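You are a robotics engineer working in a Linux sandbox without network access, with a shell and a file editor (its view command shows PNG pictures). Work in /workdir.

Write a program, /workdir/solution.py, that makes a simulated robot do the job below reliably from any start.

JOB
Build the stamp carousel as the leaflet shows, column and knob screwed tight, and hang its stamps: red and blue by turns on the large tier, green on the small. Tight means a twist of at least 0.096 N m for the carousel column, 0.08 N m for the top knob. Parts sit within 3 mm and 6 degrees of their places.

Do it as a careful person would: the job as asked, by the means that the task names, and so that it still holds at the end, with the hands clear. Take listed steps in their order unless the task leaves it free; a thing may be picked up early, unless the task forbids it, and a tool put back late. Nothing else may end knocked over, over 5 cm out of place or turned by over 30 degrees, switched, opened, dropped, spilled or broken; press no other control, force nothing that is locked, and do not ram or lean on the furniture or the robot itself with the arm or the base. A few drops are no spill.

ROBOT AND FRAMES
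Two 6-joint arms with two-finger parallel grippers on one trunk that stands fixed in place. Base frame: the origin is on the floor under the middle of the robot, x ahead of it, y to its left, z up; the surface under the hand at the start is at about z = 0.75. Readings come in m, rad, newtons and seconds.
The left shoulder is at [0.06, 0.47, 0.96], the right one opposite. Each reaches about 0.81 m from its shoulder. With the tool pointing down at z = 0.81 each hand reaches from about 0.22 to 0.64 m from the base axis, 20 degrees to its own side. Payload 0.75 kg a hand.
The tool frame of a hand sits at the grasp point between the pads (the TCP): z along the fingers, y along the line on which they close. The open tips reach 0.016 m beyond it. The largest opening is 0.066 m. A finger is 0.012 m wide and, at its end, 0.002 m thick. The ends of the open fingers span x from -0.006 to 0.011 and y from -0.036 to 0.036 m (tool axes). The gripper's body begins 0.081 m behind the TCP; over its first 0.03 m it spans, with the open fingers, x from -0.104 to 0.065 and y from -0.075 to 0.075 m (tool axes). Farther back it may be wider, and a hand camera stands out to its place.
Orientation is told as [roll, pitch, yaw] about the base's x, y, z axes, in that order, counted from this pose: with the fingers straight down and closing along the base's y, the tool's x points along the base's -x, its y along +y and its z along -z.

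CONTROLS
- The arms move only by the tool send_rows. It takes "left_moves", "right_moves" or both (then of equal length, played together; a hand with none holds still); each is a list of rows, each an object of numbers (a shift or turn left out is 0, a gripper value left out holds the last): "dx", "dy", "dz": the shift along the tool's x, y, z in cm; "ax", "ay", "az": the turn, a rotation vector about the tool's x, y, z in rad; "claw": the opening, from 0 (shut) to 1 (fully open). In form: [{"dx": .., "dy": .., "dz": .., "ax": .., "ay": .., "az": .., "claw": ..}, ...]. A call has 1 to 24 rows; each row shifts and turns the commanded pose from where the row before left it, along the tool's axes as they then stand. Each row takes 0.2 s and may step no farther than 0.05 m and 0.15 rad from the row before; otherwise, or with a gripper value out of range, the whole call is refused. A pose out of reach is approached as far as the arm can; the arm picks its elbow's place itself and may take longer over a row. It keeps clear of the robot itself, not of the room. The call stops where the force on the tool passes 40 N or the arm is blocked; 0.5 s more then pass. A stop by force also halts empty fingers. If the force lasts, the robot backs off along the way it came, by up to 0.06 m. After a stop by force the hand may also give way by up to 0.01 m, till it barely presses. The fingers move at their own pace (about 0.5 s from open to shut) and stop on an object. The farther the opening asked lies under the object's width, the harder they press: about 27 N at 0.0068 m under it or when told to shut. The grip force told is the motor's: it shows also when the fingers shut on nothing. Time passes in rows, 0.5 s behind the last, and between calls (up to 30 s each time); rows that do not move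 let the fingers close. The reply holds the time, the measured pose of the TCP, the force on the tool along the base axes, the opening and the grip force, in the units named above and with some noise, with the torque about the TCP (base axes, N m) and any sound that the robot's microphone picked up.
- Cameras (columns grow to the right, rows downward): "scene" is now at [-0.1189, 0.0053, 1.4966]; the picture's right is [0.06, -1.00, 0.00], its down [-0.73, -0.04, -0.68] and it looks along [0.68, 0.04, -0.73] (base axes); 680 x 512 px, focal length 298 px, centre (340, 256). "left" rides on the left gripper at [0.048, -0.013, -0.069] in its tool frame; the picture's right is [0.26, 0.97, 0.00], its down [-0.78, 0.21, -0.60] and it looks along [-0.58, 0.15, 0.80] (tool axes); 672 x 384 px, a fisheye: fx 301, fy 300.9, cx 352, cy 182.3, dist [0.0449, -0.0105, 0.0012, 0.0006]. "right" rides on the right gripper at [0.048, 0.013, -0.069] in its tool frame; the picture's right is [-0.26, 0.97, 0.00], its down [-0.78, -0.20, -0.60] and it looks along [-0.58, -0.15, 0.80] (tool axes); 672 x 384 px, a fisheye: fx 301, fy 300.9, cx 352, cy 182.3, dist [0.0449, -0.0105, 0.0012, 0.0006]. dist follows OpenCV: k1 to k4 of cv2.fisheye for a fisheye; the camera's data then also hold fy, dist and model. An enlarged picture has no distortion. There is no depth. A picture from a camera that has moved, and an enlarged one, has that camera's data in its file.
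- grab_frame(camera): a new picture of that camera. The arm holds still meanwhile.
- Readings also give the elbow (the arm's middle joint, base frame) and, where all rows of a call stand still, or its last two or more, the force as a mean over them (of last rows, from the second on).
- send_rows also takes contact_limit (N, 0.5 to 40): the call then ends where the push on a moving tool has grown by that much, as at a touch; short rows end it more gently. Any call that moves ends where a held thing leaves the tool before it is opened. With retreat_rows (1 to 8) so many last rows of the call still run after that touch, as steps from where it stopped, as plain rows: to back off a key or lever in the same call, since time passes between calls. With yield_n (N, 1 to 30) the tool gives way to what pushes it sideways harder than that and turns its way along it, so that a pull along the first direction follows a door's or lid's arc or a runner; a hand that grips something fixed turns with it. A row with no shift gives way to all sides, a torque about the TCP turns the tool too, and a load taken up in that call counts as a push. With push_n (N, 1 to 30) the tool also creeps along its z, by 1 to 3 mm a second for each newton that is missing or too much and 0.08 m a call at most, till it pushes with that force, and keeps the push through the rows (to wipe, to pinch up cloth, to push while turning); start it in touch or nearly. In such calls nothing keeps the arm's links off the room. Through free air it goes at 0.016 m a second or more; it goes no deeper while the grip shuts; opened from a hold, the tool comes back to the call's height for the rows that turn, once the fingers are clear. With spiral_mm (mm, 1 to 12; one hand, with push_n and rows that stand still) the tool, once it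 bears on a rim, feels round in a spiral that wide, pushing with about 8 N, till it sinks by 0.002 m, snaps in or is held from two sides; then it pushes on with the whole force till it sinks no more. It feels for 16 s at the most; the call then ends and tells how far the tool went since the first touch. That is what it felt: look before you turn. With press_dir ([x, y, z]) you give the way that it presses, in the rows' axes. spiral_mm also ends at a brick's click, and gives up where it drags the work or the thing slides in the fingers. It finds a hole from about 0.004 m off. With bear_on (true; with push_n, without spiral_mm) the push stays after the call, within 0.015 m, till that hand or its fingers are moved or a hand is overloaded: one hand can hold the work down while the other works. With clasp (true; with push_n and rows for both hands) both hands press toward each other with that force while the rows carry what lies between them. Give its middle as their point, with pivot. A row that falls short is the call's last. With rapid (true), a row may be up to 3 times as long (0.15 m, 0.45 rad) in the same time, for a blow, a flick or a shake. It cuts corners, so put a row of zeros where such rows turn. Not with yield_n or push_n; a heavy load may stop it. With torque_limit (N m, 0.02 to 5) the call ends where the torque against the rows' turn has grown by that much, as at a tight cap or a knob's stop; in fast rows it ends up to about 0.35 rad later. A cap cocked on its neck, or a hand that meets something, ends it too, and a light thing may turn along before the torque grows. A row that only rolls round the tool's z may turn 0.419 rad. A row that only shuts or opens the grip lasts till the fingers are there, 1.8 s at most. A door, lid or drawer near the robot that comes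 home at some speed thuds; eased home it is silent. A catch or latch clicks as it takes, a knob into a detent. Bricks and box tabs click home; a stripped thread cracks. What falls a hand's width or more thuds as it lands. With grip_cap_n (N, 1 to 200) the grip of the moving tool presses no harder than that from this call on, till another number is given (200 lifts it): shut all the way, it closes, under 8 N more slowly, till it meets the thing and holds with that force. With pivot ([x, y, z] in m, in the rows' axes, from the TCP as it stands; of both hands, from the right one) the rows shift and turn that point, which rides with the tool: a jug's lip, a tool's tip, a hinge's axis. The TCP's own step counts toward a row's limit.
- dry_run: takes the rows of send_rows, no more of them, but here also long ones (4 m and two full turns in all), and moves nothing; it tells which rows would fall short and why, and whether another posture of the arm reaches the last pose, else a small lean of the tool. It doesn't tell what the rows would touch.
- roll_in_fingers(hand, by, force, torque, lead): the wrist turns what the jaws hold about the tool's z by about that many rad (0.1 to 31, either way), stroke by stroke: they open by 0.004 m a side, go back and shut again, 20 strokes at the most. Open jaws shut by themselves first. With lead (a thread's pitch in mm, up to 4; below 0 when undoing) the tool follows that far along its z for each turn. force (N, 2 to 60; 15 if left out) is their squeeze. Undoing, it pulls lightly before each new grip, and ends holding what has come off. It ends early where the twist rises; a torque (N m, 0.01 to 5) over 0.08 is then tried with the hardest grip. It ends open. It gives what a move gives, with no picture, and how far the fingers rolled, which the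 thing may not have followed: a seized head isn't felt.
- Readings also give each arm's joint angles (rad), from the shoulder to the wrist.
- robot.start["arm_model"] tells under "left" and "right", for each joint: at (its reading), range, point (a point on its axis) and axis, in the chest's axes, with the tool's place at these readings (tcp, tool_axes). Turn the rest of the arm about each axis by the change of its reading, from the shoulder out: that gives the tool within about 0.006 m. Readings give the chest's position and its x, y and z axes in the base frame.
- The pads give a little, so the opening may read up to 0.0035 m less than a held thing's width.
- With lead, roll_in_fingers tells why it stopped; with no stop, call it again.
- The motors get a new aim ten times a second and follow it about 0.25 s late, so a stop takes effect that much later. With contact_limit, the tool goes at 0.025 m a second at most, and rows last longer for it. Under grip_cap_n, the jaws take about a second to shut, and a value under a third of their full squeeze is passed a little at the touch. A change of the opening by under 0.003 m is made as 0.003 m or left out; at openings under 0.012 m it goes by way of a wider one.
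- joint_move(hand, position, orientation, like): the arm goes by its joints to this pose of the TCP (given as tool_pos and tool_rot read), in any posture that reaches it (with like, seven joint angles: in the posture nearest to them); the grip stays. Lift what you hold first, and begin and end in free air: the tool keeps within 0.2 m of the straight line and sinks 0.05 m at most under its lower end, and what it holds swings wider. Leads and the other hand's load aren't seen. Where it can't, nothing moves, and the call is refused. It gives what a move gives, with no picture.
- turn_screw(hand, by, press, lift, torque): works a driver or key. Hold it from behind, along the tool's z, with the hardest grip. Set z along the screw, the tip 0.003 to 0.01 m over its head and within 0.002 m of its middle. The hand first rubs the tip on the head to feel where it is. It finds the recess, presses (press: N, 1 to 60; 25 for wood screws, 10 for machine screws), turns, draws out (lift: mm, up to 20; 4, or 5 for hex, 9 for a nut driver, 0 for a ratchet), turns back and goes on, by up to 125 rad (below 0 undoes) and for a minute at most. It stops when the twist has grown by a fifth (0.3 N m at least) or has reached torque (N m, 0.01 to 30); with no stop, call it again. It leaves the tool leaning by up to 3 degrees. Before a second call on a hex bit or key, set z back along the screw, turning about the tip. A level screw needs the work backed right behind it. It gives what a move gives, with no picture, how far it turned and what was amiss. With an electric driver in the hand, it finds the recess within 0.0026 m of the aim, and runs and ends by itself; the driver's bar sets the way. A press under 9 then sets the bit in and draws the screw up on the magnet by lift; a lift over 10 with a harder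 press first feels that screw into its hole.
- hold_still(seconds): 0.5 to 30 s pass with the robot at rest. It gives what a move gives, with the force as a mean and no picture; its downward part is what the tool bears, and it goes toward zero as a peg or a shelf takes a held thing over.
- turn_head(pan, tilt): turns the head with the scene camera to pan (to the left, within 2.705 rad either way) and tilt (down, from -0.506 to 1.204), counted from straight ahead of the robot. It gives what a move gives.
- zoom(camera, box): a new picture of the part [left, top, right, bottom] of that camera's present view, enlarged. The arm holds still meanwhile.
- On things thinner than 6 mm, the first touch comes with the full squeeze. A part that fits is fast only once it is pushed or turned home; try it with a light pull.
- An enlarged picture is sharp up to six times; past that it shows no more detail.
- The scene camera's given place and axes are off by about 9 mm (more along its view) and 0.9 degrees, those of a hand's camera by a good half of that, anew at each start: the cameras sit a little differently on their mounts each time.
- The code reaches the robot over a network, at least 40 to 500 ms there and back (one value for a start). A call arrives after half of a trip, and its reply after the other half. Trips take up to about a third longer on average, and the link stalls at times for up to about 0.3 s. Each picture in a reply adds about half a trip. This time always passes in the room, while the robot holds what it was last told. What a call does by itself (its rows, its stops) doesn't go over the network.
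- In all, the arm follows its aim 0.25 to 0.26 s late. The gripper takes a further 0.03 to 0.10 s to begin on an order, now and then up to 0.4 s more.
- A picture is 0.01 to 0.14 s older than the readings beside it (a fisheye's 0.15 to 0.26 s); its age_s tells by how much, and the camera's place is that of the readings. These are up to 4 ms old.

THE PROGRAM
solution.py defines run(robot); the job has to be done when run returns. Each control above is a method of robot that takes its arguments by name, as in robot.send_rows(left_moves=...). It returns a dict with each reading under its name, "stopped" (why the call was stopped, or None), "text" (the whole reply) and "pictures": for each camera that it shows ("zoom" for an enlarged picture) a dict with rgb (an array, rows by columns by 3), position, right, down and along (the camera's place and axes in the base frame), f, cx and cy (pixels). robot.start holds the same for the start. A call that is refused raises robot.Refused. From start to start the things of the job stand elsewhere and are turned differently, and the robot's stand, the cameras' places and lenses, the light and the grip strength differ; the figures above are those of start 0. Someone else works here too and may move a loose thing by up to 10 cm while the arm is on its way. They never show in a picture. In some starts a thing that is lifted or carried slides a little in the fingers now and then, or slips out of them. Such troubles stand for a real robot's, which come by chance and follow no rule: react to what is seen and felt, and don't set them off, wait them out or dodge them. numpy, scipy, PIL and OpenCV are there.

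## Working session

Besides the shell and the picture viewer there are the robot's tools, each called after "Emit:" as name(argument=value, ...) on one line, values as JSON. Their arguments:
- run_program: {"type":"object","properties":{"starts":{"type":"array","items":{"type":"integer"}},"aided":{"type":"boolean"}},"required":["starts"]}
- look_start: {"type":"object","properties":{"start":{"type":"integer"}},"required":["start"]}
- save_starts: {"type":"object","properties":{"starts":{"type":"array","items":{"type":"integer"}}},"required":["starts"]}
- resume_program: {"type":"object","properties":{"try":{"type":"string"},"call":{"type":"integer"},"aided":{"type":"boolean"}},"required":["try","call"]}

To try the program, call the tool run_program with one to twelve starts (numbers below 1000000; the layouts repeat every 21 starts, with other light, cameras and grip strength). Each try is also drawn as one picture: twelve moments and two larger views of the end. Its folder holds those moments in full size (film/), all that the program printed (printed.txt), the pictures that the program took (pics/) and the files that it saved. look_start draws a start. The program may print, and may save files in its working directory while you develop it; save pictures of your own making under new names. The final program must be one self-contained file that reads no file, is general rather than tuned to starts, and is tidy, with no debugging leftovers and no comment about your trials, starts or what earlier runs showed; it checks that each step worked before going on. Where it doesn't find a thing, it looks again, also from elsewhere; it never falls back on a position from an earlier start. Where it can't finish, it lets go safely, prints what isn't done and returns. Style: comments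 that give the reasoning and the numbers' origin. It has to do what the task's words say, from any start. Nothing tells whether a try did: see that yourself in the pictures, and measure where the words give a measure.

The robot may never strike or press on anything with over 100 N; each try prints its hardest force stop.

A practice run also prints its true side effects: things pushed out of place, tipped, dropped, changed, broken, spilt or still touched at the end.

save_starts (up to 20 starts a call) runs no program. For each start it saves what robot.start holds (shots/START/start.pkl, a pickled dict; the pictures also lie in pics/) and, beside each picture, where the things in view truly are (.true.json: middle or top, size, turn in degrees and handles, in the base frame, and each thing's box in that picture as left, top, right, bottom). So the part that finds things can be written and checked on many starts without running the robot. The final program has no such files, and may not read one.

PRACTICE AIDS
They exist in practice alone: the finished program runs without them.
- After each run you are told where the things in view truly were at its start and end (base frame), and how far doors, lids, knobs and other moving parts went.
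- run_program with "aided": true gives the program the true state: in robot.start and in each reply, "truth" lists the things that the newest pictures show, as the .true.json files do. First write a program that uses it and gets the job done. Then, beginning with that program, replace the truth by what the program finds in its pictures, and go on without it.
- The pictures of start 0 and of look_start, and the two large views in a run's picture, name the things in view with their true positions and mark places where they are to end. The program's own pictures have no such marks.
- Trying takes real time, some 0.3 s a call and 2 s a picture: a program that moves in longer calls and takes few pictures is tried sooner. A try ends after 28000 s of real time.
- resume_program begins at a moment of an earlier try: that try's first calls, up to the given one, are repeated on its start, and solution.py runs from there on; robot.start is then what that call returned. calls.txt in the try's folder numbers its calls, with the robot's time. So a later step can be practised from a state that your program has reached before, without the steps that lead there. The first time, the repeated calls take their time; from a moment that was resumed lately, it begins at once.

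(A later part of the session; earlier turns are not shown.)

```bash
cd /workdir && cat src/p4_vision.py src/p5_parts.py src/p6_arm.py
```

```text
# --------------------------------------------------------------------------------------
# Vision. Nothing is told by brightness alone, for the light varies: a shape's outline is
# laid on the picture's edges, first by trying many poses, then by least squares.
# --------------------------------------------------------------------------------------
OPPONENT = np.array([[0.33, 0.34, 0.33], [1, -1, 0], [0.5, 0.5, -1]], np.float32)
FAINT = 0.025           # an edge's step in log brightness per pixel that counts half
Fit = namedtuple("Fit", "pose score seen information")


def told_camera(picture):
    """The camera's pose as the robot tells it, in the base frame."""
    axes = np.array([picture["right"], picture["down"], picture["along"]]).T
    return pose(Rotation.from_matrix(axes).as_matrix(), picture["position"])


class View:
    """A picture and the pose of its camera (x right, y down, z along)."""

    def __init__(self, picture, camera):
        self.camera, self.rgb = camera, np.asarray(picture["rgb"])
        self.focal = np.array([picture["f"], picture.get("fy", picture["f"])])
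        self.centre = np.array([picture["cx"], picture["cy"]]) - 0.5
        self.bend = picture["dist"] if picture.get("model") == "fisheye" else None
        self.size = np.array(self.rgb.shape[1::-1])
        self.covered = np.zeros(self.rgb.shape[:2], np.uint8)
        self.screens = []                       # known things that hide what is behind them
        self._tones, self._grain = {}, {}

    @property
    def eye(self):
        return self.camera[:3, 3]

    def pixels(self, points):
        local = (points - self.eye) @ self.camera[:3, :3]
        if self.bend is None:
            scale = 1 / np.maximum(local[..., 2], 1e-3)
        else:
            out = np.hypot(local[..., 0], local[..., 1]) + 1e-12
            angle = np.arctan2(out, local[..., 2])
            scale = angle * np.polyval([*self.bend[::-1], 1], angle ** 2) / out
        return local[..., :2] * scale[..., None] * self.focal + self.centre

    def pixel_size(self, point):
        return norm(point - self.eye) / self.focal[0]

    def _cells(self, pixels):
        cells = np.clip(pixels + 0.5, 0, self.size - 1).astype(int)
        return cells[..., 1], cells[..., 0]

    def frames(self, pixels):
        """Whether these pixels lie in the picture and not on something that covers it."""
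        inside = ((pixels > 3) & (pixels < self.size - 4)).all(-1)
        return inside & (self.covered[self._cells(pixels)] == 0)

    def hidden(self, points):
        return np.any([np.zeros(len(points), bool)]
                      + [screen.hides(points, self.eye, 0.4 * MM) for screen in self.screens], axis=0)

    def sees(self, points):
        return self.frames(self.pixels(points)) & ~self.hidden(points)

    def colour(self, points):
        """Red against green and yellow against blue where these points appear."""
        return self.tones(2)[self._cells(self.pixels(points))][..., 1:]

    def cover(self, bodies, margin):
        """Leaves out what convex bodies, each given by its corners, fill in the picture."""
        mask = np.zeros_like(self.covered)
        for corners in np.clip(self.pixels(bodies), -20000, 20000).round().astype(np.int32):
            cv2.fillConvexPoly(mask, cv2.convexHull(corners), 1)
        self.covered |= cv2.dilate(mask, np.ones((2 * margin + 1,) * 2))

    def discount(self, shape, T):
        """Leaves out the edges of a known thing, so that they can't pass for another's."""
        mask = np.zeros_like(self.covered)
        mask[self._cells(self.trace(shape, T, 1)[1])] = 1
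        self.covered |= cv2.dilate(mask, np.ones((5, 5)))

    def tones(self, scale):
        """Log brightness, red against green and yellow against blue, blurred to a scale."""
        if scale not in self._tones:
            sharp = np.log(self.rgb.astype(np.float32) + 40) @ OPPONENT.T
            self._tones[scale] = cv2.GaussianBlur(sharp, (0, 0), 0.9 * scale)
        return self._tones[scale]

    def support(self, pixels, normals, scale):
        """From 0 to 1: how clearly an edge with that normal passes through each pixel."""
        if scale not in self._grain:
            gx, gy = (cv2.Sobel(self.tones(scale), -1, *way) * scale / 8 for way in ((1, 0), (0, 1)))
            xx, yy, xy = (gx * gx).sum(2), (gy * gy).sum(2), (gx * gy).sum(2)
            total = xx + yy + FAINT ** 2
            self._grain[scale] = (xx - yy) / total, 2 * xy / total
        cells = self._cells(pixels)
        straight, slant = (part[cells] for part in self._grain[scale])
        nx, ny = normals.T
        return np.maximum(straight * (nx * nx - ny * ny) + slant * 2 * nx * ny, 0)

    def edges(self, pixels, normals, scale, reach):
        """All edges within reach along each normal: their offsets and their weights."""
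        offsets = np.arange(-reach - 1, reach + 1.01, 0.5) * scale
        profile = 0
        for aside in np.array([-1.5, 0, 1.5]) * scale:
            grid = (pixels + aside * normals[:, ::-1] * [1, -1])[:, None]
            grid = (grid + offsets[:, None] * normals[:, None]).astype(np.float32)
            profile = profile + cv2.remap(self.tones(scale), grid, None, cv2.INTER_CUBIC,
                                          borderMode=cv2.BORDER_REPLICATE) / 3
        slope = norm(profile[:, 2:] - profile[:, :-2])
        before, here, after = slope[:, :-2], slope[:, 1:-1], slope[:, 2:]
        peak = np.where((here > before) & (here >= after), here, 0)
        between = 0.25 * scale * (before - after) / np.minimum(before - 2 * here + after, -1e-9)
        return offsets[2:-2] + between * (peak > 0), peak ** 2 / (peak ** 2 + FAINT ** 2)

    def trace(self, shape, T, spacing):
        """The outline of a shape at T: its points, their pixels and its normals there."""
        step = spacing * self.pixel_size(apply(T, shape.height / 2 * EZ))
        edges = carry(T, shape.outline(apply(inv(T), self.eye), step))
        pixels = self.pixels(edges[:, :3])
        ways = unit(self.pixels(edges[:, :3] + 1e-5 * edges[:, 3:]) - pixels)
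        return edges[:, :3], pixels, ways[:, ::-1] * [1, -1]


def scan(shape, T, view, twists, grain, pivot=None):
    """The edge support of a shape at each of many twists away from T, which are about grain
    apart. The outline is worked out once, so the twists have to be moderate."""
    scale = 2 ** int(np.clip(np.round(np.log2(0.6 * grain / view.pixel_size(T[:3, 3]))), 0, 3))
    points, _, normals = view.trace(shape, T, 3 * scale)
    chosen = np.flatnonzero(~view.hidden(points))
    chosen = chosen[::len(chosen) // 200 + 1]
    points, normals = points[chosen], normals[chosen]
    if twists[:, 3:].any():
        pivot = T[:3, 3] if pivot is None else pivot
        points = (points - pivot) @ turn(-twists[:, 3:]) + pivot
    pixels = view.pixels(points + twists[:, None, :3])
    seen = view.frames(pixels)
    # What is out of sight neither helps nor harms, as long as half is in sight.
    enough = np.maximum(seen.sum(1), len(normals) / 2 + 1)
    return (view.support(pixels, normals, scale) * seen).sum(1) / enough


def peaks(scores, places, apart, count):
    """The indices of the best scores whose places differ by more than apart."""
    scores, found = scores.copy(), []
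    while len(found) < count and scores.max() > 0:
        found.append(scores.argmax())
        scores[norm(places - places[found[-1]]) <= apart] = 0
    return found


def align(shape, T, views, freedom, slack, pivot=None):
    """Fits a shape's pose to the edges in the views, starting within slack (m) of the truth.
    Every point may take any edge near it, and the tolerance shrinks step by step, so that
    clutter and shadows drop out. The score is the share of the seen outline that met an edge."""
    pivot = apply(T, shape.height / 2 * EZ) if pivot is None else pivot
    x = np.zeros(freedom.shape[1])
    for share in (1, 0.4, 0.15, 0):
        twist = freedom @ x
        now = moved(T, twist, pivot)
        slopes, offsets, weights, reaches, whole = [], [], [], [], []
        for view in views:
            reach = max(share * slack / view.pixel_size(now[:3, 3]), 2.0)
            scale = 2 ** int(np.clip(np.ceil(np.log2(reach / 8)), 0, 3))
            points, pixels, normals = view.trace(shape, now, 3 * scale)
            seen = np.flatnonzero(view.sees(points))
            every = len(seen) // 700 + 1
            seen = seen[::every]
            whole.append(len(points) / every)
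            if len(seen):
                points, pixels, normals = points[seen], pixels[seen], normals[seen]
                nudged = view.pixels(points[:, None] + 1e-5 * np.eye(3)) - pixels[:, None]
                pull = (nudged * normals[:, None]).sum(-1) / 1e-5
                slopes.append(np.c_[pull, np.cross(points - pivot - twist[:3], pull)] @ freedom)
                offset, weight = view.edges(pixels, normals, scale, 8)
                offsets.append(offset)
                weights.append(weight * (np.abs(offset) < reach + 1))
                reaches.append(np.full(len(seen), reach))
        if not slopes:
            return Fit(T, 0.0, 0.0, None)
        slopes, offsets, weights, reaches = map(np.concatenate, (slopes, offsets, weights, reaches))
        rows, change = np.arange(len(slopes)), np.zeros_like(x)
        for narrowing in np.geomspace(0.7, 0.2, 7):
            width = np.maximum(narrowing * reaches, 0.6)
            miss = offsets - (slopes @ change)[:, None]
            trust = weights / (1 + (miss / width[:, None]) ** 2) ** 2
            best = trust.argmax(1)
            # Neighbouring points err alike, so four of them count as one measurement.
            weighted = slopes.T * trust[rows, best] / (4 * width ** 2)
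            information = weighted @ slopes + np.eye(len(x))
            change = np.linalg.solve(information, weighted @ offsets[rows, best] - x)
        x = x + change
    met = (weights / (1 + (miss / 1.2) ** 4)).max(1)
    return Fit(moved(T, freedom @ x, pivot), met.mean(), len(met) / max(whole), information)


def grid(*axes):
    """All twists that combine one entry of each axis; an axis is (twist, step, steps a side)."""
    twists = np.zeros((1, 6))
    for way, step, count in axes:
        ticks = np.arange(-count, count + 1)[:, None] * step * np.asarray(way)
        twists = (twists[:, None] + ticks).reshape(-1, 6)
    return twists


SHIFT_X, SHIFT_Y, SHIFT_Z, TURN_X, TURN_Y, TURN_Z = np.eye(6)


def locate(shape, T, view, freedom, pivot):
    """Fits a shape that may be anywhere within 2.5 deviations of each freedom."""
    arms = view.trace(shape, T, 6)[0] - pivot
    spans = np.array([norm(way[:3] + np.cross(way[3:], arms)).max() for way in freedom.T])
    grain = 1.5 * MM
    while np.prod(2 * (2.5 * spans // grain) + 1) > 5000:
        grain *= 1.15
    counts = (2.5 * spans // grain).astype(int)
    twists = grid(*zip(freedom.T, grain / spans, counts))
    support = scan(shape, T, view, twists, grain, pivot)
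    starts = twists[peaks(support, twists @ np.linalg.pinv(freedom).T * spans, 2 * grain, 4)]
    return max((align(shape, moved(T, twist, pivot), [view], freedom, 1.3 * grain, pivot + twist[:3])
                for twist in [np.zeros(6), *starts]), key=merit)


def merit(fit):
    """A fit's score, cut down where less than 70 % of the outline was in sight."""
    return fit.score * min(1.0, fit.seen / 0.7)


# --------------------------------------------------------------------------------------
# The loose parts, and how to find them on the board or on the table round it.
# --------------------------------------------------------------------------------------
BOARD_BOX = np.array([(-125, -345, -12), (156, 345, 0)]) * MM
# The squares that are searched: the board and the table before and beside it.
CELLS = np.array([(x, y, 0) for x in range(-125, 176, 60) for y in range(-530, 431, 60)
                  if x < 150 or abs(y) > 340]) * MM
RESTING = spread([EX * 4 * MM, EY * 4 * MM], [EZ * 0.15])


def ground(points):
    """The height of the board or table under these points."""
    low, high = BOARD_BOX
    on_board = ((points[..., :2] > low[:2]) & (points[..., :2] < high[:2])).all(-1)
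    return np.where(on_board, 0.0, low[2])


class Kind:
    """A sort of part. It is gripped at the height grip, where it is width wide, best with the
    tool leaning by lean. On its side, its middle lies at the height lying, and its top end
    droops by an angle."""

    def __init__(self, name, shape, grip, width, lean=0.0, lying=None, droop=0.0, hue=None,
                 twin_ends=False):
        self.name, self.shape, self.hue, self.twin_ends = name, shape, hue, twin_ends
        self.grip, self.width, self.lean = grip * MM, width * MM, lean
        self.middle = shape.height / 2 * EZ
        self.rests = [np.eye(4)]
        if lying:
            self.rests.append(pose(turn(EY * (np.pi / 2 + droop)), lying * MM * EZ)
                              @ pose(t=-self.middle))

    def trials(self, rest):
        """How finely to try its place, and the turns about the vertical to try it at."""
        upright = rest[2, 2] > 0.9
        period = self.shape.period if upright else np.pi * (1 if self.twin_ends else 2)
        arm = max(self.shape.radius, 0 if upright else self.shape.height / 2)
        grain = (5 if arm > 0.05 else 2.5) * MM
        return grain, np.linspace(0, period, int(period * arm / grain / 1.6) + 1, endpoint=False)

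    def painted(self, view, points):
        """Whether the view shows this kind's colour at these points, within 32 degrees of hue."""
        if self.hue is None:
            return np.ones(len(points), bool)
        colour = view.colour(points)
        return colour @ heading(self.hue)[:2] > np.maximum(0.85 * norm(colour), 0.2)


def stamp_kind(name, hue):
    return Kind(name + " stamp", STAMP, 55.5, 21.2, lean=0.6, lying=11.7, droop=0.04,
                hue=np.radians(hue))


KINDS = {kind.name: kind for kind in (
    Kind("large tier", LARGE_TIER, 12, 24),
    Kind("small tier", SMALL_TIER, 11, 24),
    Kind("column", COLUMN, 75, 8, lying=8, droop=0.067),
    stamp_kind("red", 25), stamp_kind("blue", 245), stamp_kind("green", 165),
    Kind("knob", KNOB, 16, 29, lying=14.5),
    Kind("bush", BUSH, 7.5, 20, lying=10, twin_ends=True),
    Kind("sleeve", SLEEVE, 36, 16, lying=8, twin_ends=True))}


def clearest(views, point):
    """The view that has the point nearest its middle."""
    return min(views, key=lambda view: np.abs(view.pixels(point) / view.size - 0.5).max())


def search(kind, rest, views, cells, count):
    """Fits of a part that rests in squares of 6 cm round these points, the best first."""
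    grain, turns = kind.trials(rest)
    square = grid((SHIFT_X, grain, round(0.03 / grain)), (SHIFT_Y, grain, round(0.03 / grain)))
    scores, poses = [], []
    for middle in cells:
        view = clearest(views, middle)
        square[:, 2] = ground(middle + square[:, :3])
        for angle in turns:
            T = pose(turn(angle * EZ), middle) @ rest
            shifts = square[kind.painted(view, apply(T, kind.grip * EZ) + square[:, :3])]
            if len(shifts):
                support = scan(kind.shape, T, view, shifts, grain)
                for k in peaks(support, shifts[:, :2], 0.012, 2):
                    scores.append(support[k])
                    poses.append(shifted(T, shifts[k, :3]))
    if not scores:
        return []
    places = apply(np.array(poses), kind.middle[None])[:, 0]
    fits = [align(kind.shape, poses[k], [clearest(views, places[k])], RESTING, 1.2 * grain)
            for k in peaks(np.array(scores), places, 0.008, count)]
    return sorted(fits, key=merit, reverse=True)


# --------------------------------------------------------------------------------------
# Moving an arm. The joints are soft, so a command a few mm beyond a touch presses with a few
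# newtons, and the readings tell whether the hand got there.
# --------------------------------------------------------------------------------------
OPEN = 0.066
FAST, SLOW = 0.032, 0.008       # m a row, in free air and near things
# Friction holds each joint within a band round its command (rad; the shoulder's is per metre of
# reach), and shoulder and elbow sag by an angle for each metre of lever (rad/m).
FRICTION = np.array([2.3, 27, 7.5, 3.7, 4, 3]) * 1e-3
SAG = np.array([0, 53, 27, 0, 0, 0]) * 1e-3


class Trouble(Exception):
    """A step that can't be done as things stand."""


# The hand behind the fingers, as boxes in the tool frame: rail, housing and two cameras.
HAND_BOXES = np.array([((-26, -76, -115), (26, 76, -81)), ((-30, -40, -160), (30, 40, -115)),
                       ((-112, -24, -155), (-45, 24, -93)), ((26, -32, -115), (68, 32, -64))]) * MM
HAND = np.vstack([box_points(low, high, 17 * MM) for low, high in HAND_BOXES])
FINGER_SLICES = np.array([np.interp(-np.array([16, 10, 3, -5, -13, -21, -33, -45, -57, -69]) * MM,
                                    -FINGER[:, 0], column) for column in FINGER.T]).T


def finger_points(gap):
    corners = finger_corners(gap, FINGER_SLICES)
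    return np.linspace(corners, np.roll(corners, 1, axis=2), 3, endpoint=False).reshape(-1, 3)


class Arm:
    def __init__(self, robot, name):
        self.robot, self.name = robot, name
        self.side = 1 if name == "left" else -1
        self.chain = Chain(robot.start["arm_model"][name], np.array(robot.start["chest position"]))
        self.take(robot.start)
        self.lens = robot.start["pictures"][name]
        mount = inv(self.chain.tool(self.q)) @ told_camera(self.lens)
        self.model = ArmModel(self.chain, np.eye(4), mount)
        self.aim = self.q                       # the angles that the rows so far add up to

    def take(self, reply):
        self.reply = reply
        axes = Rotation.from_euler("xyz", reply[self.name + "_tool_rot"]).as_matrix() @ TOOL_DOWN
        self.q = self.chain.angles(pose(axes, reply[self.name + "_tool_pos"]))
        self.gap = reply[self.name + "_finger_gap"]

    @property
    def tool(self):
        return self.model.tool(self.q)

    def levers(self, q):
        """How far the arm's weight acts from shoulder and elbow; 1 for the other joints."""
        elbow, wrist, tcp = (self.chain.links(q)[1] - self.chain.shoulder) @ heading(q[0])
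        hand = 0.6 * wrist + 0.4 * tcp
        return np.array([1, 0.35 * elbow + 0.65 * hand, hand - elbow, 1, 1, 1])

    def friction(self, q):
        reach = norm((self.chain.links(q)[1][1] - self.chain.shoulder)[:2])
        return FRICTION * [1, reach + 0.05, 1, 1, 1, 1]

    def borne(self, q):
        """The command that holds the arm at these angles against its weight."""
        return q - SAG * self.levers(q)

    def anchor(self, T):
        """Goes by the joints to a pose in the base frame, which also makes the command known."""
        rpy = Rotation.from_matrix(T[:3, :3] @ TOOL_DOWN).as_euler("xyz")
        self.take(self.robot.joint_move(hand=self.name, position=T[:3, 3].tolist(),
                                        orientation=rpy.tolist(),
                                        like=list(self.reply[self.name + "_joint angles"])))
        self.aim = self.chain.angles(T)

    def rows(self, aims):
        rows = []
        for aim in aims:
            step = twist_between(self.chain.tool(self.aim), self.chain.tool(aim))
            parts = int(max(norm(step[:3]) / 0.046, norm(step[3:]) / 0.14)) + 1
            poses = self.chain.tool(np.linspace(self.aim, aim, parts + 1))
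            for D in inv(poses[:-1]) @ poses[1:]:
                values = np.r_[100 * D[:3, 3], rotvec(D[:3, :3])].tolist()
                rows.append(dict(zip(("dx", "dy", "dz", "ax", "ay", "az"), values)))
            self.aim = aim
        return rows

    def send(self, rows, **options):
        for first in range(0, len(rows), 24):
            moves = {self.name + "_moves": rows[first:first + 24]}
            self.take(self.robot.send_rows(**moves, **options))
            note("sent", arm=self.name, aim=self.aim, q=self.q)  # dev
            if self.reply["stopped"] or "out of reach" in self.reply["text"]:
                self.aim = self.borne(self.q)
                return False
        return True

    def timed(self, path, pace):
        """A path of angles as one goal a row, so that the hand goes at that pace."""
        poses = self.chain.tool(path)
        steps = np.maximum(norm(np.diff(poses[:, :3, 3], axis=0)) / pace,
                           norm(np.diff(poses[:, :3, :3], axis=0).reshape(-1, 9)) / (5 * pace))
        clock = np.r_[0, np.cumsum(steps + 1e-6)]
        ticks = np.linspace(0, clock[-1], int(clock[-1]) + 2)[1:]
        return np.array([np.interp(ticks, clock, angle) for angle in path.T]).T

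    def follow(self, *legs, gap=None, keep_pushing=False):
        """Goes along legs of (path, pace). The command leads each moving joint by its friction,
        rests at each corner, and at last falls back so that the joints don't creep on."""
        aims = []
        for path, pace in legs:
            goals = self.timed(path, pace)
            speeds = np.diff(np.vstack([path[:1], goals]), axis=0)
            lead = self.friction(goals[-1]) * np.tanh(speeds / 1e-3)
            aims += [self.borne(goal) + ahead for goal, ahead in zip(goals, lead)]
            aims.append(aims[-1])
        rows = self.rows(aims + [aims[-1]] + [self.borne(path[-1])] * (not keep_pushing))
        if gap is not None:
            rows[0]["claw"] = gap / OPEN
        if not self.send(rows):
            raise Trouble(f"the {self.name} arm was stopped on its way")
        return self.reply

    def line(self, start, end):
        """The angles along a straight move."""
        twist = twist_between(start, end)
        shares = np.linspace(0, 1, int(max(norm(twist[:3]) / 0.008, norm(twist[3:]) / 0.05)) + 2)
        return self.model.angles(np.array([moved(start, share * twist) for share in shares]))

    def move(self, *poses, pace=SLOW, gap=None):
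        """Straight moves through these poses."""
        paths = [self.line(a, b) for a, b in zip((self.tool, *poses), poses)]
        if min(self.model.ease(path).min() for path in paths) < -0.05:
            raise Trouble(f"the {self.name} arm doesn't reach")
        self.follow(*[(path, pace) for path in paths], gap=gap)

    def miss(self, T):
        """From the fingertips to where they would be at T."""
        return apply(T, ArmModel.TIPS) - apply(self.tool, ArmModel.TIPS)

    def trim(self):
        """After a move through free air. Rows only add to the command, so small errors mount up;
        where the arm came to rest tells what the command is, but for a millimetre of friction."""
        self.aim = self.aim + 0.5 * (self.borne(self.q) - self.aim)

    def settle(self, T, aside=1.0 * MM, upright=1.5 * MM):
        """In free air: moves again till the fingertips are that close to T, for the joints come
        unstuck in jumps of a millimetre or so."""
        for _ in range(6):
            miss = self.miss(T)
            note("settle", arm=self.name, miss=miss, n=_)  # dev
            self.trim()
            if norm(miss[:2]) < aside and abs(miss[2]) < upright:
                break
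            self.move(T)

    def grip(self, gap, force=200):
        """Opens the fingers to gap, or with 0 shuts them, no harder than force."""
        self.send([{"claw": gap / OPEN}] + [{"dx": 0.0}] * 2, grip_cap_n=force)

    def look(self, points=None):
        """A view from the hand camera; given points, enlarged to a square round them."""
        if points is None:
            reply = self.robot.grab_frame(camera=self.name)
        else:
            whole = View(self.lens, self.model.camera(self.q))
            reply = self.robot.zoom(camera=self.name, box=zoom_box(whole, points, square=True))
        picture, = reply["pictures"].values()
        self.q = self.chain.angles(told_camera(picture) @ inv(self.model.told_mount))
        view = View(picture, self.model.camera(self.q))
        note("look", arm=self.name, camera=view.camera, tool=self.tool, q=self.q, gap=self.gap)  # dev
        return view

    def mask_fingers(self, view, tool):
        corners = finger_corners(self.gap, FINGER_SLICES)
        slabs = np.concatenate([corners[:, :-1], corners[:, 1:]], axis=2).reshape(-1, 8, 3)
        view.covered[:] = 0
        view.cover(apply(tool, slabs), 2)


def zoom_box(view, points, square):
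    """The box round these points, kept inside the picture."""
    pixels = view.pixels(points)
    low, high = pixels.min(0), pixels.max(0)
    half = np.full(2, (high - low).max() / 2) if square else (high - low) / 2
    half = np.clip(half, 40, view.size.min() / 2 if square else view.size / 2)
    middle = np.clip((low + high) / 2, half, view.size - half)
    return np.r_[middle - half, middle + half].tolist()
```

```bash
cd /workdir && cat src/p7_bench.py
```

```text
# --------------------------------------------------------------------------------------
# The workplace: where the board and the parts are, and how an arm gets past them.
# --------------------------------------------------------------------------------------
PLATFORM = np.array([(-0.5, -0.7, 0.6), (0.18, 0.7, 0.833)])    # the robot's deck, base frame
RAIL = np.array([(148, -345, 0), (156, 345, 15)]) * MM
# Kept clear of: the leaflet, which leans back behind the rail, and the things further back.
BACKDROP = np.array([[(175, -260, -12), (900, 260, 70)], [(188, -260, 70), (900, 260, 150)],
                     [(203, -260, 150), (900, 260, 330)], [(190, -900, -12), (900, -260, 45)],
                     [(290, -900, -12), (900, 900, 450)]]) * MM
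# The room that the finished carousel takes as it spins.
CAROUSEL = Rods(np.array([(0, 0, 0, 0, 0, 91, 88), (0, 0, 91, 0, 0, 160, 62),
                          (0, 0, 160, 0, 0, 190, 15)]) * MM)
LOOSE = spread(np.eye(3) * 0.015, np.eye(3) * 0.04)
SPECK = np.array([0.3 * MM] * 3 + [0.7e-3] * 3)     # no fit to the board is truly better than this


class Part:
    def __init__(self, kind, T, score):
        self.kind, self.pose, self.score = kind, T, score
        # While it is held, its pose in the tool frame: as it was gripped, and as last seen.
        self.grasp = self.hold = None
        self.stamps = {}                        # on a tier, what hangs in which fork

    @property
    def middle(self):
        return apply(self.pose, self.kind.middle)

    @property
    def upright(self):
        return self.pose[2, 2] > 0.9

    @property
    def solid(self):
        return self.kind.shape.solid.at(self.pose)


class Spot(Part):
    """A part as imagined somewhere, at a time when the carousel is finished."""


class Bench:
    def __init__(self, robot):
        self.robot = robot
        self.arms = [Arm(robot, "left"), Arm(robot, "right")]
        self.loose, self.fitted = [], []
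        self.base = np.eye(4)                   # the robot's base frame in the world
        self.lens = robot.start["pictures"]["scene"]

    # ---- the scene camera

    def scene(self, points=None):
        """A view from the scene camera; given points, enlarged to the box round them."""
        if points is None:
            reply = self.robot.grab_frame(camera="scene")
        else:
            whole = View(self.lens, self.base @ told_camera(self.lens))
            reply = self.robot.zoom(camera="scene", box=zoom_box(whole, points, square=False))
        picture, = reply["pictures"].values()
        view = View(picture, self.base @ told_camera(picture))
        note("look", arm="scene", camera=view.camera)  # dev
        return view

    def mask_deck(self, view, margin):
        deck = box_points(PLATFORM[0] * [0, 1, 0] + [0, 0, 0.82], PLATFORM[1] + margin * EX, 2)
        view.cover(apply(self.base, deck)[None], 1)

    def overview(self):
        """Three enlarged pictures that cover the searched squares and a standing column."""
        return [self.scene(box_points((-0.16, y - 0.19, -0.012), (0.19, y + 0.19, top), 1))
                for y, top in ((0.28, 0.1), (-0.04, 0.07), (-0.37, 0.06))]

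    def find_board(self):
        """Takes the board's frame for the world's."""
        view = self.scene()
        self.mask_deck(view, 0.02)
        guess = pose(t=(0.42, 0.05, 0.762))     # the table's 0.75 and the board's thickness
        twists = grid((SHIFT_X, 0.008, 24), (SHIFT_Y, 0.008, 40), (TURN_Z, 0.04, 6))
        support = np.concatenate([scan(BOARD, guess, view, some, 0.008)
                                  for some in np.array_split(twists, 12)])
        fit = max((align(BOARD, moved(guess, twists[k]), [view], LOOSE, 0.02)
                   for k in peaks(support, twists[:, :2], 0.03, 5)), key=merit)
        self.base = inv(fit.pose)
        views = self.overview()
        for view in views:
            self.mask_deck(view, 0.02)
        fit = align(BOARD, np.eye(4), views, LOOSE, 0.008)
        note("board", score=fit.score, base=inv(fit.pose) @ self.base)  # dev
        if fit.score < 0.75:
            raise Trouble("the board with the base isn't to be seen")
        self.base = inv(fit.pose) @ self.base
        for view in views:
            view.camera = inv(fit.pose) @ view.camera
        for arm in self.arms:
            arm.model.base = self.base
        return views

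    def survey(self, views, wanted):
        """Finds the wanted number of loose parts of each kind in these views. Distinct kinds come
        first and are masked, so that the plain ones aren't seen in them."""
        for view in views:
            self.mask_deck(view, 0)
            view.discount(BOARD, np.eye(4))
            for solid in [BASE.solid] + [part.solid for part in self.fitted]:
                view.cover(solid.corners(24), 1)
        found, doubts = [], {name: [] for name in KINDS}

        def lacking(kind):
            return wanted.get(kind.name, 0) - sum(part.kind is kind for part in found)

        def accept(kind, fits, least):
            for fit in sorted(fits, key=merit, reverse=True):
                part = Part(kind, fit.pose, merit(fit))
                if lacking(kind) and part.score > least and not any(
                        other.solid.distance(part.middle) < kind.width / 3 for other in found):
                    found.append(part)
                    for view in views:
                        view.cover(part.solid.corners(12), 2)

        # True fits score 0.75 to 0.95 and chance ones up to 0.65. Doubtful ones are kept too,
        # for every part is looked at from close by before it is gripped.
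        for posture in (0, 1):
            for kind in KINDS.values():
                if lacking(kind) and posture < len(kind.rests):
                    fits = search(kind, kind.rests[posture], views, CELLS, 40)
                    doubts[kind.name] += fits
                    accept(kind, fits, 0.7)
        for kind in KINDS.values():
            accept(kind, doubts[kind.name], 0.55)
        note("survey", parts=[(p.kind.name, p.pose, p.score) for p in found])  # dev
        return found

    # ---- keeping clear

    def obstacles(self, *but):
        stands = [(*arm.chain.shoulder[:2], 0.8, *arm.chain.shoulder[:2], 1.0, 0.075)
                  for arm in self.arms]
        parts = [part.solid for part in self.loose + self.fitted if part not in but]
        if any(isinstance(part, Spot) for part in but):
            parts.append(CAROUSEL)
        return Rods.join([BASE.solid, Rods(stands).at(self.base)] + parts)

    def room(self, points, obstacles):
        """How far each point is from the things that stand up from the board and the table."""
        gaps = [box_distance(points, box) for box in (RAIL, *BACKDROP)]
        gaps.append(box_distance(apply(inv(self.base), points), PLATFORM))
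        gaps.append(obstacles.near(points, 0.06).distance(points))
        return np.min(gaps, axis=0)

    @staticmethod
    def height(points):
        """How far each point is from the board and the table."""
        return np.minimum(box_distance(points, BOARD_BOX), points[..., 2] - BOARD_BOX[0, 2])

    def clearance(self, arm, q, gap, obstacles, load=Rods([])):
        """For each set of angles, the least room round the arm and its load (tool frame). Over the
        board and the table, whose height is well known, 2 mm count as much as 10 mm elsewhere."""
        tools, joints = arm.model.tool(q), arm.model.joints(q)
        own = np.vstack([HAND, finger_points(gap), *load.corners(6), *load.spines(4)])
        links = np.hstack([np.linspace(joints[:, 0], joints[:, 1], 8, axis=1),
                           apply(tools, np.array([(0, 0, -0.17)]))])
        # A thin rod would pass between these points, so its own are tried against the solids.
        thin = Rods(obstacles.rows[(obstacles.radius < 5 * MM) & (obstacles.length > 0.05)])
        rod = np.vstack([*thin.spines(12), thin.rows[:, 3:6] + 10 * MM * thin.axis])
        least = []
        for T, link in zip(tools, links):
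            points, local = apply(T, own), apply(inv(T), rod)
            body = np.r_[box_distance(local[:, None], HAND_BOXES.swapaxes(0, 1)).ravel(),
                         load.distance(local), 1]
            least.append(min(self.room(points, obstacles).min(), 5 * self.height(points).min(),
                             self.room(link, obstacles).min() - 0.035, body.min() - 2 * MM))
        return np.array(least)

    def travel(self, arm, goal, obstacles, gap=None, load=Rods([]), margin=0.012):
        """To a pose in free air: up, across and down, as low as there is room, so that a part
        that slips out has not far to fall. The way across may bow to either side."""
        start = arm.tool
        width = arm.gap if gap is None else max(gap, arm.gap)

        def room(path):
            return self.clearance(arm, path, width, obstacles, load).min()

        ends = [room(arm.model.angles(T)[None]) for T in (start, goal)]
        aside = unit(np.cross(goal[:3, 3] - start[:3, 3], EZ))
        for wanted in (margin, margin / 3):
            least = np.minimum(ends, wanted) - 2 * MM
            for level in min(start[2, 3], goal[2, 3]) + np.arange(0, 0.3, 0.02):
                up, down = (self.raised(arm, T, level) for T in (start, goal))
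                if room(up) < least[0] or room(down) < least[1]:
                    break
                middle = (up[-1] + down[-1]) / 2
                share = np.linspace(0, 1, int(np.abs(up[-1] - down[-1]).max() / 0.025) + 6)[:, None]
                for bow in (0, 0.05, -0.05, 0.11, -0.11):
                    bulge = arm.model.angles(shifted(arm.model.tool(middle), bow * aside)) - middle
                    across = up[-1] + share * (down[-1] - up[-1]) + 4 * share * (1 - share) * bulge
                    if arm.model.ease(across).min() > min(0, arm.model.ease(up[-1])) - 0.01 and (
                            room(across) > min(wanted - 2 * MM, room(across[[0, -1]]) - MM)):
                        arm.follow(*[(path, FAST) for path in (up, across, down[::-1])
                                     if np.ptp(path, axis=0).any()], gap=gap)
                        return arm.trim()
        raise Trouble(f"the {arm.name} arm finds no way")

    def withdraw(self, arm):
        """Draws the open hand straight away from what it has held, till it has room."""
        start, obstacles = arm.tool, self.obstacles()
        x, _, z = start[:3, :3].T
        best = -np.inf, None
        for way in (EZ, -z, unit(EZ - z), unit(x * [1, 1, 0]), unit(-x * [1, 1, 0])):
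            path = arm.line(start, shifted(start, 0.14 * way))
            path = path[np.minimum.accumulate(np.r_[True, arm.model.ease(path[1:]) > 0])]
            rooms = self.clearance(arm, path, arm.gap, obstacles)
            last = np.minimum(rooms, 0.014).argmax()
            worth = min(rooms[last], 0.014) + 5 * (rooms[:last + 1].min() - rooms[0]) - 1e-4 * last
            best = max(best, (worth, path[:last + 1]), key=lambda found: found[0])
        if len(best[1]) > 1:
            arm.follow((best[1], 2 * SLOW))

    @staticmethod
    def raised(arm, T, level):
        """The angles along a rise from T to a level, as far as the arm reaches."""
        if level <= T[2, 3]:
            return arm.model.angles(T)[None]
        path = arm.line(T, shifted(T, (level - T[2, 3]) * EZ))
        good = np.r_[True, arm.model.ease(path[1:]) > 0]
        return path[np.minimum.accumulate(good)]

    @staticmethod
    def parking(arm):
        """Beside the arm's own shoulder, out of the scene camera's way (base frame)."""
        return pose(tool_axes(arm.side * 0.5, 0), arm.chain.shoulder + (0.17, arm.side * 0.17, 0.12))

    def park(self, arm):
        self.travel(arm, self.base @ self.parking(arm), self.obstacles(), margin=0.025)

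    # ---- calibrating an arm

    def viewpoints(self, arm, count):
        """Poses well clear of everything from which the hand camera sees the mat between the
        fingers, as unlike one another in their joint angles as can be."""
        shoulder = apply(self.base, arm.chain.shoulder)
        places = [np.array([x, arm.side * y, z]) for x in (-0.13, -0.06, 0.01)
                  for y in (-0.06, 0.03, 0.12, 0.21, 0.3) for z in (0.15, 0.21, 0.27)]
        poses = np.array([pose(tool_axes(bearing(place - shoulder) + yaw, lean), place)
                          for place in places for yaw in (-1.3, -0.65, 0, 0.65, 1.3)
                          for lean in (-0.15, 0.2, 0.55)])
        q = arm.model.angles(poses)
        q = q[arm.model.ease(q) > 0.12]
        view = View(arm.lens, arm.model.mount())
        arm.mask_fingers(view, np.eye(4))
        mat = box_points((-0.075, -0.075, 0), (0.075, 0.075, 0), 0.03)
        q = q[view.frames(view.pixels(apply(inv(arm.model.tool(q)), mat))).mean(1) > 0.7]
        q = q[self.clearance(arm, q, OPEN, self.obstacles()) > 0.05]
        chosen = [arm.model.tool(q)[:, 2, 3].argmax()]
        while len(chosen) < count:
            chosen.append(norm((q[:, None] - q[chosen]) * [2, 2, 2, 1, 1, 1]).min(1).argmax())
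        return q[chosen]

    @staticmethod
    def sight_fingers(arm, view):
        """Measures where the fingertips are before the hand camera."""
        fingers = finger_shape(arm.gap)
        freedom = spread(np.eye(3) * 6 * MM)
        twists = grid(*[(way, 2 * MM, 6) for way in (SHIFT_X, SHIFT_Y, SHIFT_Z)])
        support = scan(fingers, arm.tool, view, twists, 2 * MM)
        fit = max((align(fingers, moved(arm.tool, twists[k]), [view], freedom, 2 * MM)
                   for k in peaks(support, twists, 4 * MM, 4)), key=merit)
        show("fingers", view, fingers, fit)  # dev
        if fit.score > 0.6:
            arm.model.tips_seen.append(apply(inv(view.camera) @ fit.pose, ArmModel.TIPS))
        return fit.pose

    def sight_board(self, arm):
        """Measures the hand camera's pose by the board's edges and refits the arm's model."""
        view = arm.look()
        arm.mask_fingers(view, self.sight_fingers(arm, view))
        starts = [np.zeros(6)]
        if len(arm.model.sightings) < 4:        # until then it may be off by 7 degrees
            twists = grid(*[(way, 0.016, 8) for way in (TURN_X, TURN_Y, TURN_Z)])
            support = scan(BOARD, np.eye(4), view, twists, 0.016 * norm(view.eye), view.eye)
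            starts += list(twists[peaks(support, twists, 0.035, 4)])
        fit = max((align(BOARD, moved(np.eye(4), twist, view.eye), [view], LOOSE,
                         0.05 * norm(view.eye), view.eye) for twist in starts),
                  key=lambda fit: fit.score * np.sqrt(fit.seen))
        show("board", view, BOARD, fit)  # dev
        if fit.score > 0.6 and arm.model.tips_seen:
            doubt = LOOSE @ inv(fit.information) @ LOOSE.T + np.diag(SPECK ** 2)
            arm.model.sightings.append((arm.q, inv(fit.pose) @ view.camera,
                                        inv(np.linalg.cholesky(doubt))))
            return arm.model.fit()
        return np.zeros(0)

    def calibrate(self, arm):
        agreeing = 0
        for q in self.viewpoints(arm, 16):
            if self.clearance(arm, q[None], OPEN, self.obstacles())[0] > 0.03:
                self.travel(arm, arm.model.tool(q), self.obstacles(), margin=0.04)
                misses = self.sight_board(arm)
                agreeing = max(agreeing, (misses < 2.5).sum())
                note("calibration", arm=arm.name, misses=misses, errors=arm.model.errors)  # dev
            if agreeing >= 9:
                return self.park(arm)
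        raise Trouble(f"the {arm.name} hand camera doesn't make out the board")
```

```bash
cd /workdir && cat src/p8_handling.py
```

```text
# --------------------------------------------------------------------------------------
# Handling. A part is held across its axis; the tool's lean against that axis is chosen so that
# it suits both where the part is and where it is going.
# --------------------------------------------------------------------------------------
PAD = np.array([1.5, 0, 11]) * MM       # between the pads, 5 mm behind the fingertips
SPIN = np.pi / 12
SPINS = pose(turn(np.arange(24)[:, None] * EZ * SPIN))
LEANS = np.radians([0, 10, 20, 30, 36, 42, 50, 60, 72, -10, -20, -35, -50, -60, 90, -90])
WIDE, LOOSE_GRIP = 14 * MM, 10 * MM     # what the fingers open by, to take a part and to leave it
Plan = namedtuple("Plan", "cost part arm hold")
NO_PLAN = Plan(np.inf, None, None, None)


def hold_with(lean, grip):
    """The pose in the tool frame of a part that is gripped with this lean at this height."""
    return pose(tool_axes(0, lean).T, PAD) @ pose(t=-grip * EZ)


def lifted(T, *heights):
    return shifted(T, np.array(heights)[:, None] * EZ)


def nearest_spin(T, goal):
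    """The pose with goal's origin and axis that takes the least turning from T."""
    return pose(turn(swing(T[:3, 2], goal[:3, 2])) @ T[:3, :3], goal[:3, 3])


def cheapest(plans):
    return min([NO_PLAN, *plans], key=lambda plan: plan.cost)


class Hands(Bench):
    def __init__(self, robot):
        super().__init__(robot)
        self.busy = None                        # the arm that is out; the other one is parked

    def use(self, arm):
        if self.busy not in (None, arm):
            self.park(self.busy)
        self.busy = arm

    # ---- planning

    @staticmethod
    def strain(arm, runs):
        """For runs of tool poses, a cost that grows toward the ends of the arm's reach and with
        the turning of its wrist; infinite where the fingers don't close level."""
        q = arm.model.angles(runs)
        ease = arm.model.ease(q).min(-1)
        cost = 0.1 / (np.abs(ease) + 0.03) + 0.1 * (q[:, 0, 3] ** 2 + 0.5 * q[:, 0, 5] ** 2)
        smooth = np.abs(np.diff(q, axis=1)).max((1, 2), initial=0) < 1
        return np.where((ease > 0.03) & smooth & (np.abs(runs[:, 0, 2, 1]) < 0.1), cost, np.inf)

    def best_run(self, arm, runs, gap, obstacles):
        """The cost and the index of the best of some runs of tool poses."""
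        strains = self.strain(arm, runs)
        best = np.inf, 0
        for k in np.argsort(strains):
            if strains[k] + 0.25 >= best[0]:
                break
            room = self.clearance(arm, arm.model.angles(runs[k]), gap, obstacles).min()
            if room > 2 * MM:
                best = min(best, (strains[k] + 4 * MM / min(room, 0.015), k))
        return best

    def approach(self, arm, part, hold, *but):
        """The cost of gripping a resting part in this hold, and the tool's poses from the grip
        up to where the fingertips are over the part."""
        kind, poses = part.kind, part.pose @ SPINS
        if kind.twin_ends and not part.upright:
            poses = np.vstack([poses, poses @ pose(turn(np.pi * EX), 2 * kind.middle)])
        tools = poses @ inv(hold)
        tips = apply(tools, finger_corners(kind.width)[:, 0].reshape(-1, 3))[..., 2].min(1)
        rise = np.clip(ground(part.middle) + 2 * MM - tips, 0, 4 * MM)
        over = part.solid.corners()[..., 2].max() + 0.014 - tips
        runs = shifted(tools[:, None], np.linspace(rise, over, 3, axis=1)[..., None] * EZ)
        cost, k = self.best_run(arm, runs, kind.width + WIDE, self.obstacles(part, *but))
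        return cost, runs[k]

    def plan(self, part, suits, *but):
        """The best arm and hold for a part, given what each arm and lean costs at the goal."""
        kind, best = part.kind, NO_PLAN
        for lean in sorted(LEANS, key=lambda lean: abs(lean - kind.lean)):
            hold = hold_with(lean, kind.grip)
            for arm in self.arms:
                cost = 2 * (lean - kind.lean) ** 2
                cost += suits(arm, lean) if cost < best.cost else np.inf
                cost += self.approach(arm, part, hold, *but)[0] if cost < best.cost else np.inf
                best = cheapest([best, Plan(cost, part, arm, hold)])
        return best

    def free_spots(self, part):
        """Places on the board with room for a part, well apart, the roomiest first."""
        spots = np.array([(x, y, 0) for x in range(-95, 111, 20) for y in range(-310, 311, 20)]) * MM
        obstacles = Rods.join([self.obstacles(part), CAROUSEL])
        room = np.min([self.room(spots + z * EZ, obstacles) for z in (0.005, 0.04, 0.07)], axis=0)
        room = np.minimum(room - part.kind.shape.radius - 0.012, 0.04)
        return spots[peaks(room * (1 - norm(spots - part.middle)), spots, 0.05, 12)]

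    def detour(self, part, suits):
        """A plan to set a part down somewhere from where it can go on, and that pose. If it
        lies so that it can't be stood up, it is first laid round."""
        kind = part.kind
        places = [pose(t=spot) for spot in self.free_spots(part)]
        if not part.upright:
            places += [T @ SPINS[k] @ kind.rests[1] for T in places[:3] for k in range(0, 24, 3)]
        for T in places:
            there = Spot(kind, T, part.score)

            def placing(arm, lean, there=there):
                return self.approach(arm, there, hold_with(lean, kind.grip), part)[0]

            if not there.upright or self.plan(there, suits).cost < np.inf:
                plan = self.plan(part, placing)
                if plan.cost < np.inf and (there.upright or self.plan(there, suits).cost < np.inf):
                    return plan, there
        raise Trouble(f"neither hand gets at the {kind.name}")

    def relocate(self, part, suits):
        plan, there = self.detour(part, suits)
        self.pick(plan)
        self.set_down(plan.arm, part, there)

    def prepare(self, kind, cost_at_goal):
        """A plan for taking the handiest part of a kind to its goal."""
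        suits = lru_cache(None)(lambda arm, lean: cost_at_goal(arm, hold_with(lean, kind.grip)))
        for _ in range(3):
            parts = [part for part in self.loose if part.kind is kind]
            if not parts:
                break
            plan = cheapest(self.plan(part, suits) for part in parts)
            note("plan", name=kind.name, cost=plan.cost, arm=plan.arm and plan.arm.name, hold=plan.hold)  # dev
            if plan.cost < np.inf:
                return plan
            self.relocate(parts[0], suits)
        raise Trouble(f"there is no {kind.name} to be had")

    def make_room(self, part):
        """Moves a part that the carousel would later put out of easy reach."""
        def anyhow(arm, lean):
            return 0 if 0.3 < lean < 0.8 else np.inf

        later = self.plan(Spot(part.kind, part.pose, part.score), anyhow, part)
        if part.upright and later.cost > 2.5:
            note("say", text=f"pushed aside {part.kind.name} with x")  # dev
            self.relocate(part, anyhow)

    # ---- looking from close by

    def screened(self, view, *but):
        """The view, with the known parts but these as things that hide others."""
        parts = [part for part in self.loose + self.fitted if part not in but]
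        view.screens[1:] = [Rods.join([part.kind.shape.core.at(part.pose) for part in parts])]
        return view

    @staticmethod
    def close_up(arm, points=None):
        view = arm.look(points)
        view.screens = [Fingers(arm.tool, arm.gap)]
        return view

    def find_resting(self, part, view):
        """Refits a part that is about where it was."""
        shape = part.kind.shape
        turns = [0.1 * EZ] if shape.period or not part.upright else []
        fit = locate(shape, part.pose, self.screened(view, part),
                     spread([4 * MM * EX, 4 * MM * EY, 0.3 * MM * EZ], turns), part.middle)
        show("resting " + part.kind.name, view, shape, fit)  # dev
        note("resting", name=part.kind.name, was=part.pose, now=fit.pose, score=fit.score, seen=fit.seen)  # dev
        if fit.score < 0.55 or fit.seen < 0.3:
            raise Trouble(f"the {part.kind.name} isn't where it was")
        part.pose = fit.pose

    def find_held(self, arm, part, view):
        """Measures how a part sits in the fingers. They centre it, but it may slide down between
        them and swing about the line that joins them."""
        kind, tool = part.kind, arm.tool
        T, pad, y = tool @ part.grasp, apply(tool, PAD), tool[:3, 1]
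        axis, across = T[:3, 2], np.cross(y, T[:3, 2])
        spin = [0.08 * axis] if kind.shape.period else []
        self.screened(view, part)
        fit = align(kind.shape, T, [view], spread(np.eye(3) * 0.7 * MM,
                                                  [0.01 * across, 0.03 * y] + spin), 2 * MM, pad)
        freedom = spread([1.5 * MM * across, 0.7 * MM * y, 3 * MM * axis],
                         [0.02 * across, 0.08 * y] + spin)
        slides = np.arange(0, max(kind.shape.height - apply(inv(T), pad)[2], 0) + 4 * MM, 12 * MM)
        slid = max((locate(kind.shape, shifted(T, -slide * axis), view, freedom, pad)
                    for slide in slides), key=lambda fit: fit.score)
        # With more freedom any fit scores a little better, so a slide has to do more than that.
        if slid.score > fit.score + 0.04:
            fit, part.grasp = slid, inv(tool) @ slid.pose
        show("held " + kind.name, view, kind.shape, fit)  # dev
        note("held", name=kind.name + " SLID" * (fit is slid), was=part.hold, now=inv(tool) @ fit.pose, score=fit.score, seen=fit.seen)  # dev
        if fit.score < 0.5 or arm.gap < kind.width / 2:
            raise Trouble(f"the {kind.name} isn't to be seen in the fingers")
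        part.hold, part.pose = inv(tool) @ fit.pose, fit.pose

    # ---- picking and carrying

    def pick(self, plan):
        arm, part, kind = plan.arm, plan.part, plan.part.kind
        self.use(arm)
        run = self.approach(arm, part, plan.hold)[1]
        self.travel(arm, run[-1], self.obstacles(), gap=kind.width + WIDE)
        before = part.pose
        self.find_resting(part, self.close_up(arm))
        if part.upright:
            run = shifted(run, part.pose[:3, 3] - before[:3, 3])
        else:
            run = part.pose @ inv(before) @ run
            if (run[0] @ plan.hold)[:3, 2] @ part.pose[:3, 2] < 0:
                part.pose = part.pose @ pose(turn(np.pi * EX), 2 * kind.middle)
        arm.move(run[-1], run[0])
        arm.settle(run[0])
        arm.grip(0)
        part.hold = inv(arm.tool) @ part.pose
        part.hold[1, 3] -= apply(part.hold, kind.grip * EZ)[1]
        part.grasp = part.hold
        note("gripped", name=kind.name, gap=arm.gap, miss=arm.miss(run[0]), hold=part.hold)  # dev
        if not -5 * MM < arm.gap - kind.width < 2 * MM:
            raise Trouble(f"the fingers missed the {kind.name}")
        arm.move(shifted(arm.tool, 0.02 * EZ))
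        self.find_held(arm, part, self.close_up(arm))

    def carry(self, arm, part, tool):
        self.travel(arm, tool, self.obstacles(part), load=part.kind.shape.solid.at(part.hold))
        part.pose = arm.tool @ part.hold

    @staticmethod
    def let_go(arm, part):
        arm.grip(part.kind.width + LOOSE_GRIP)
        part.pose, part.hold = arm.tool @ part.hold, None

    def set_down(self, arm, part, there):
        """Puts a held part where another, imagined one is, but for a turn about its axis."""
        hold = hold_with(np.arctan2(-part.hold[0, 2], -part.hold[2, 2]), part.kind.grip)
        cost, run = self.approach(arm, there, hold, part)
        if cost == np.inf:
            raise Trouble(f"the {part.kind.name} can't be put down")
        axes = nearest_spin(run[0] @ part.hold, run[0] @ hold)[:3, :3]
        goal = pose(axes, there.middle - axes @ part.kind.middle)
        self.carry(arm, part, shifted(goal, 0.025 * EZ) @ inv(part.hold))
        self.find_held(arm, part, self.close_up(arm))
        goal = nearest_spin(part.pose, goal)
        arm.move(goal @ inv(part.hold))
        self.let_go(arm, part)
        part.pose = goal
        self.withdraw(arm)
```

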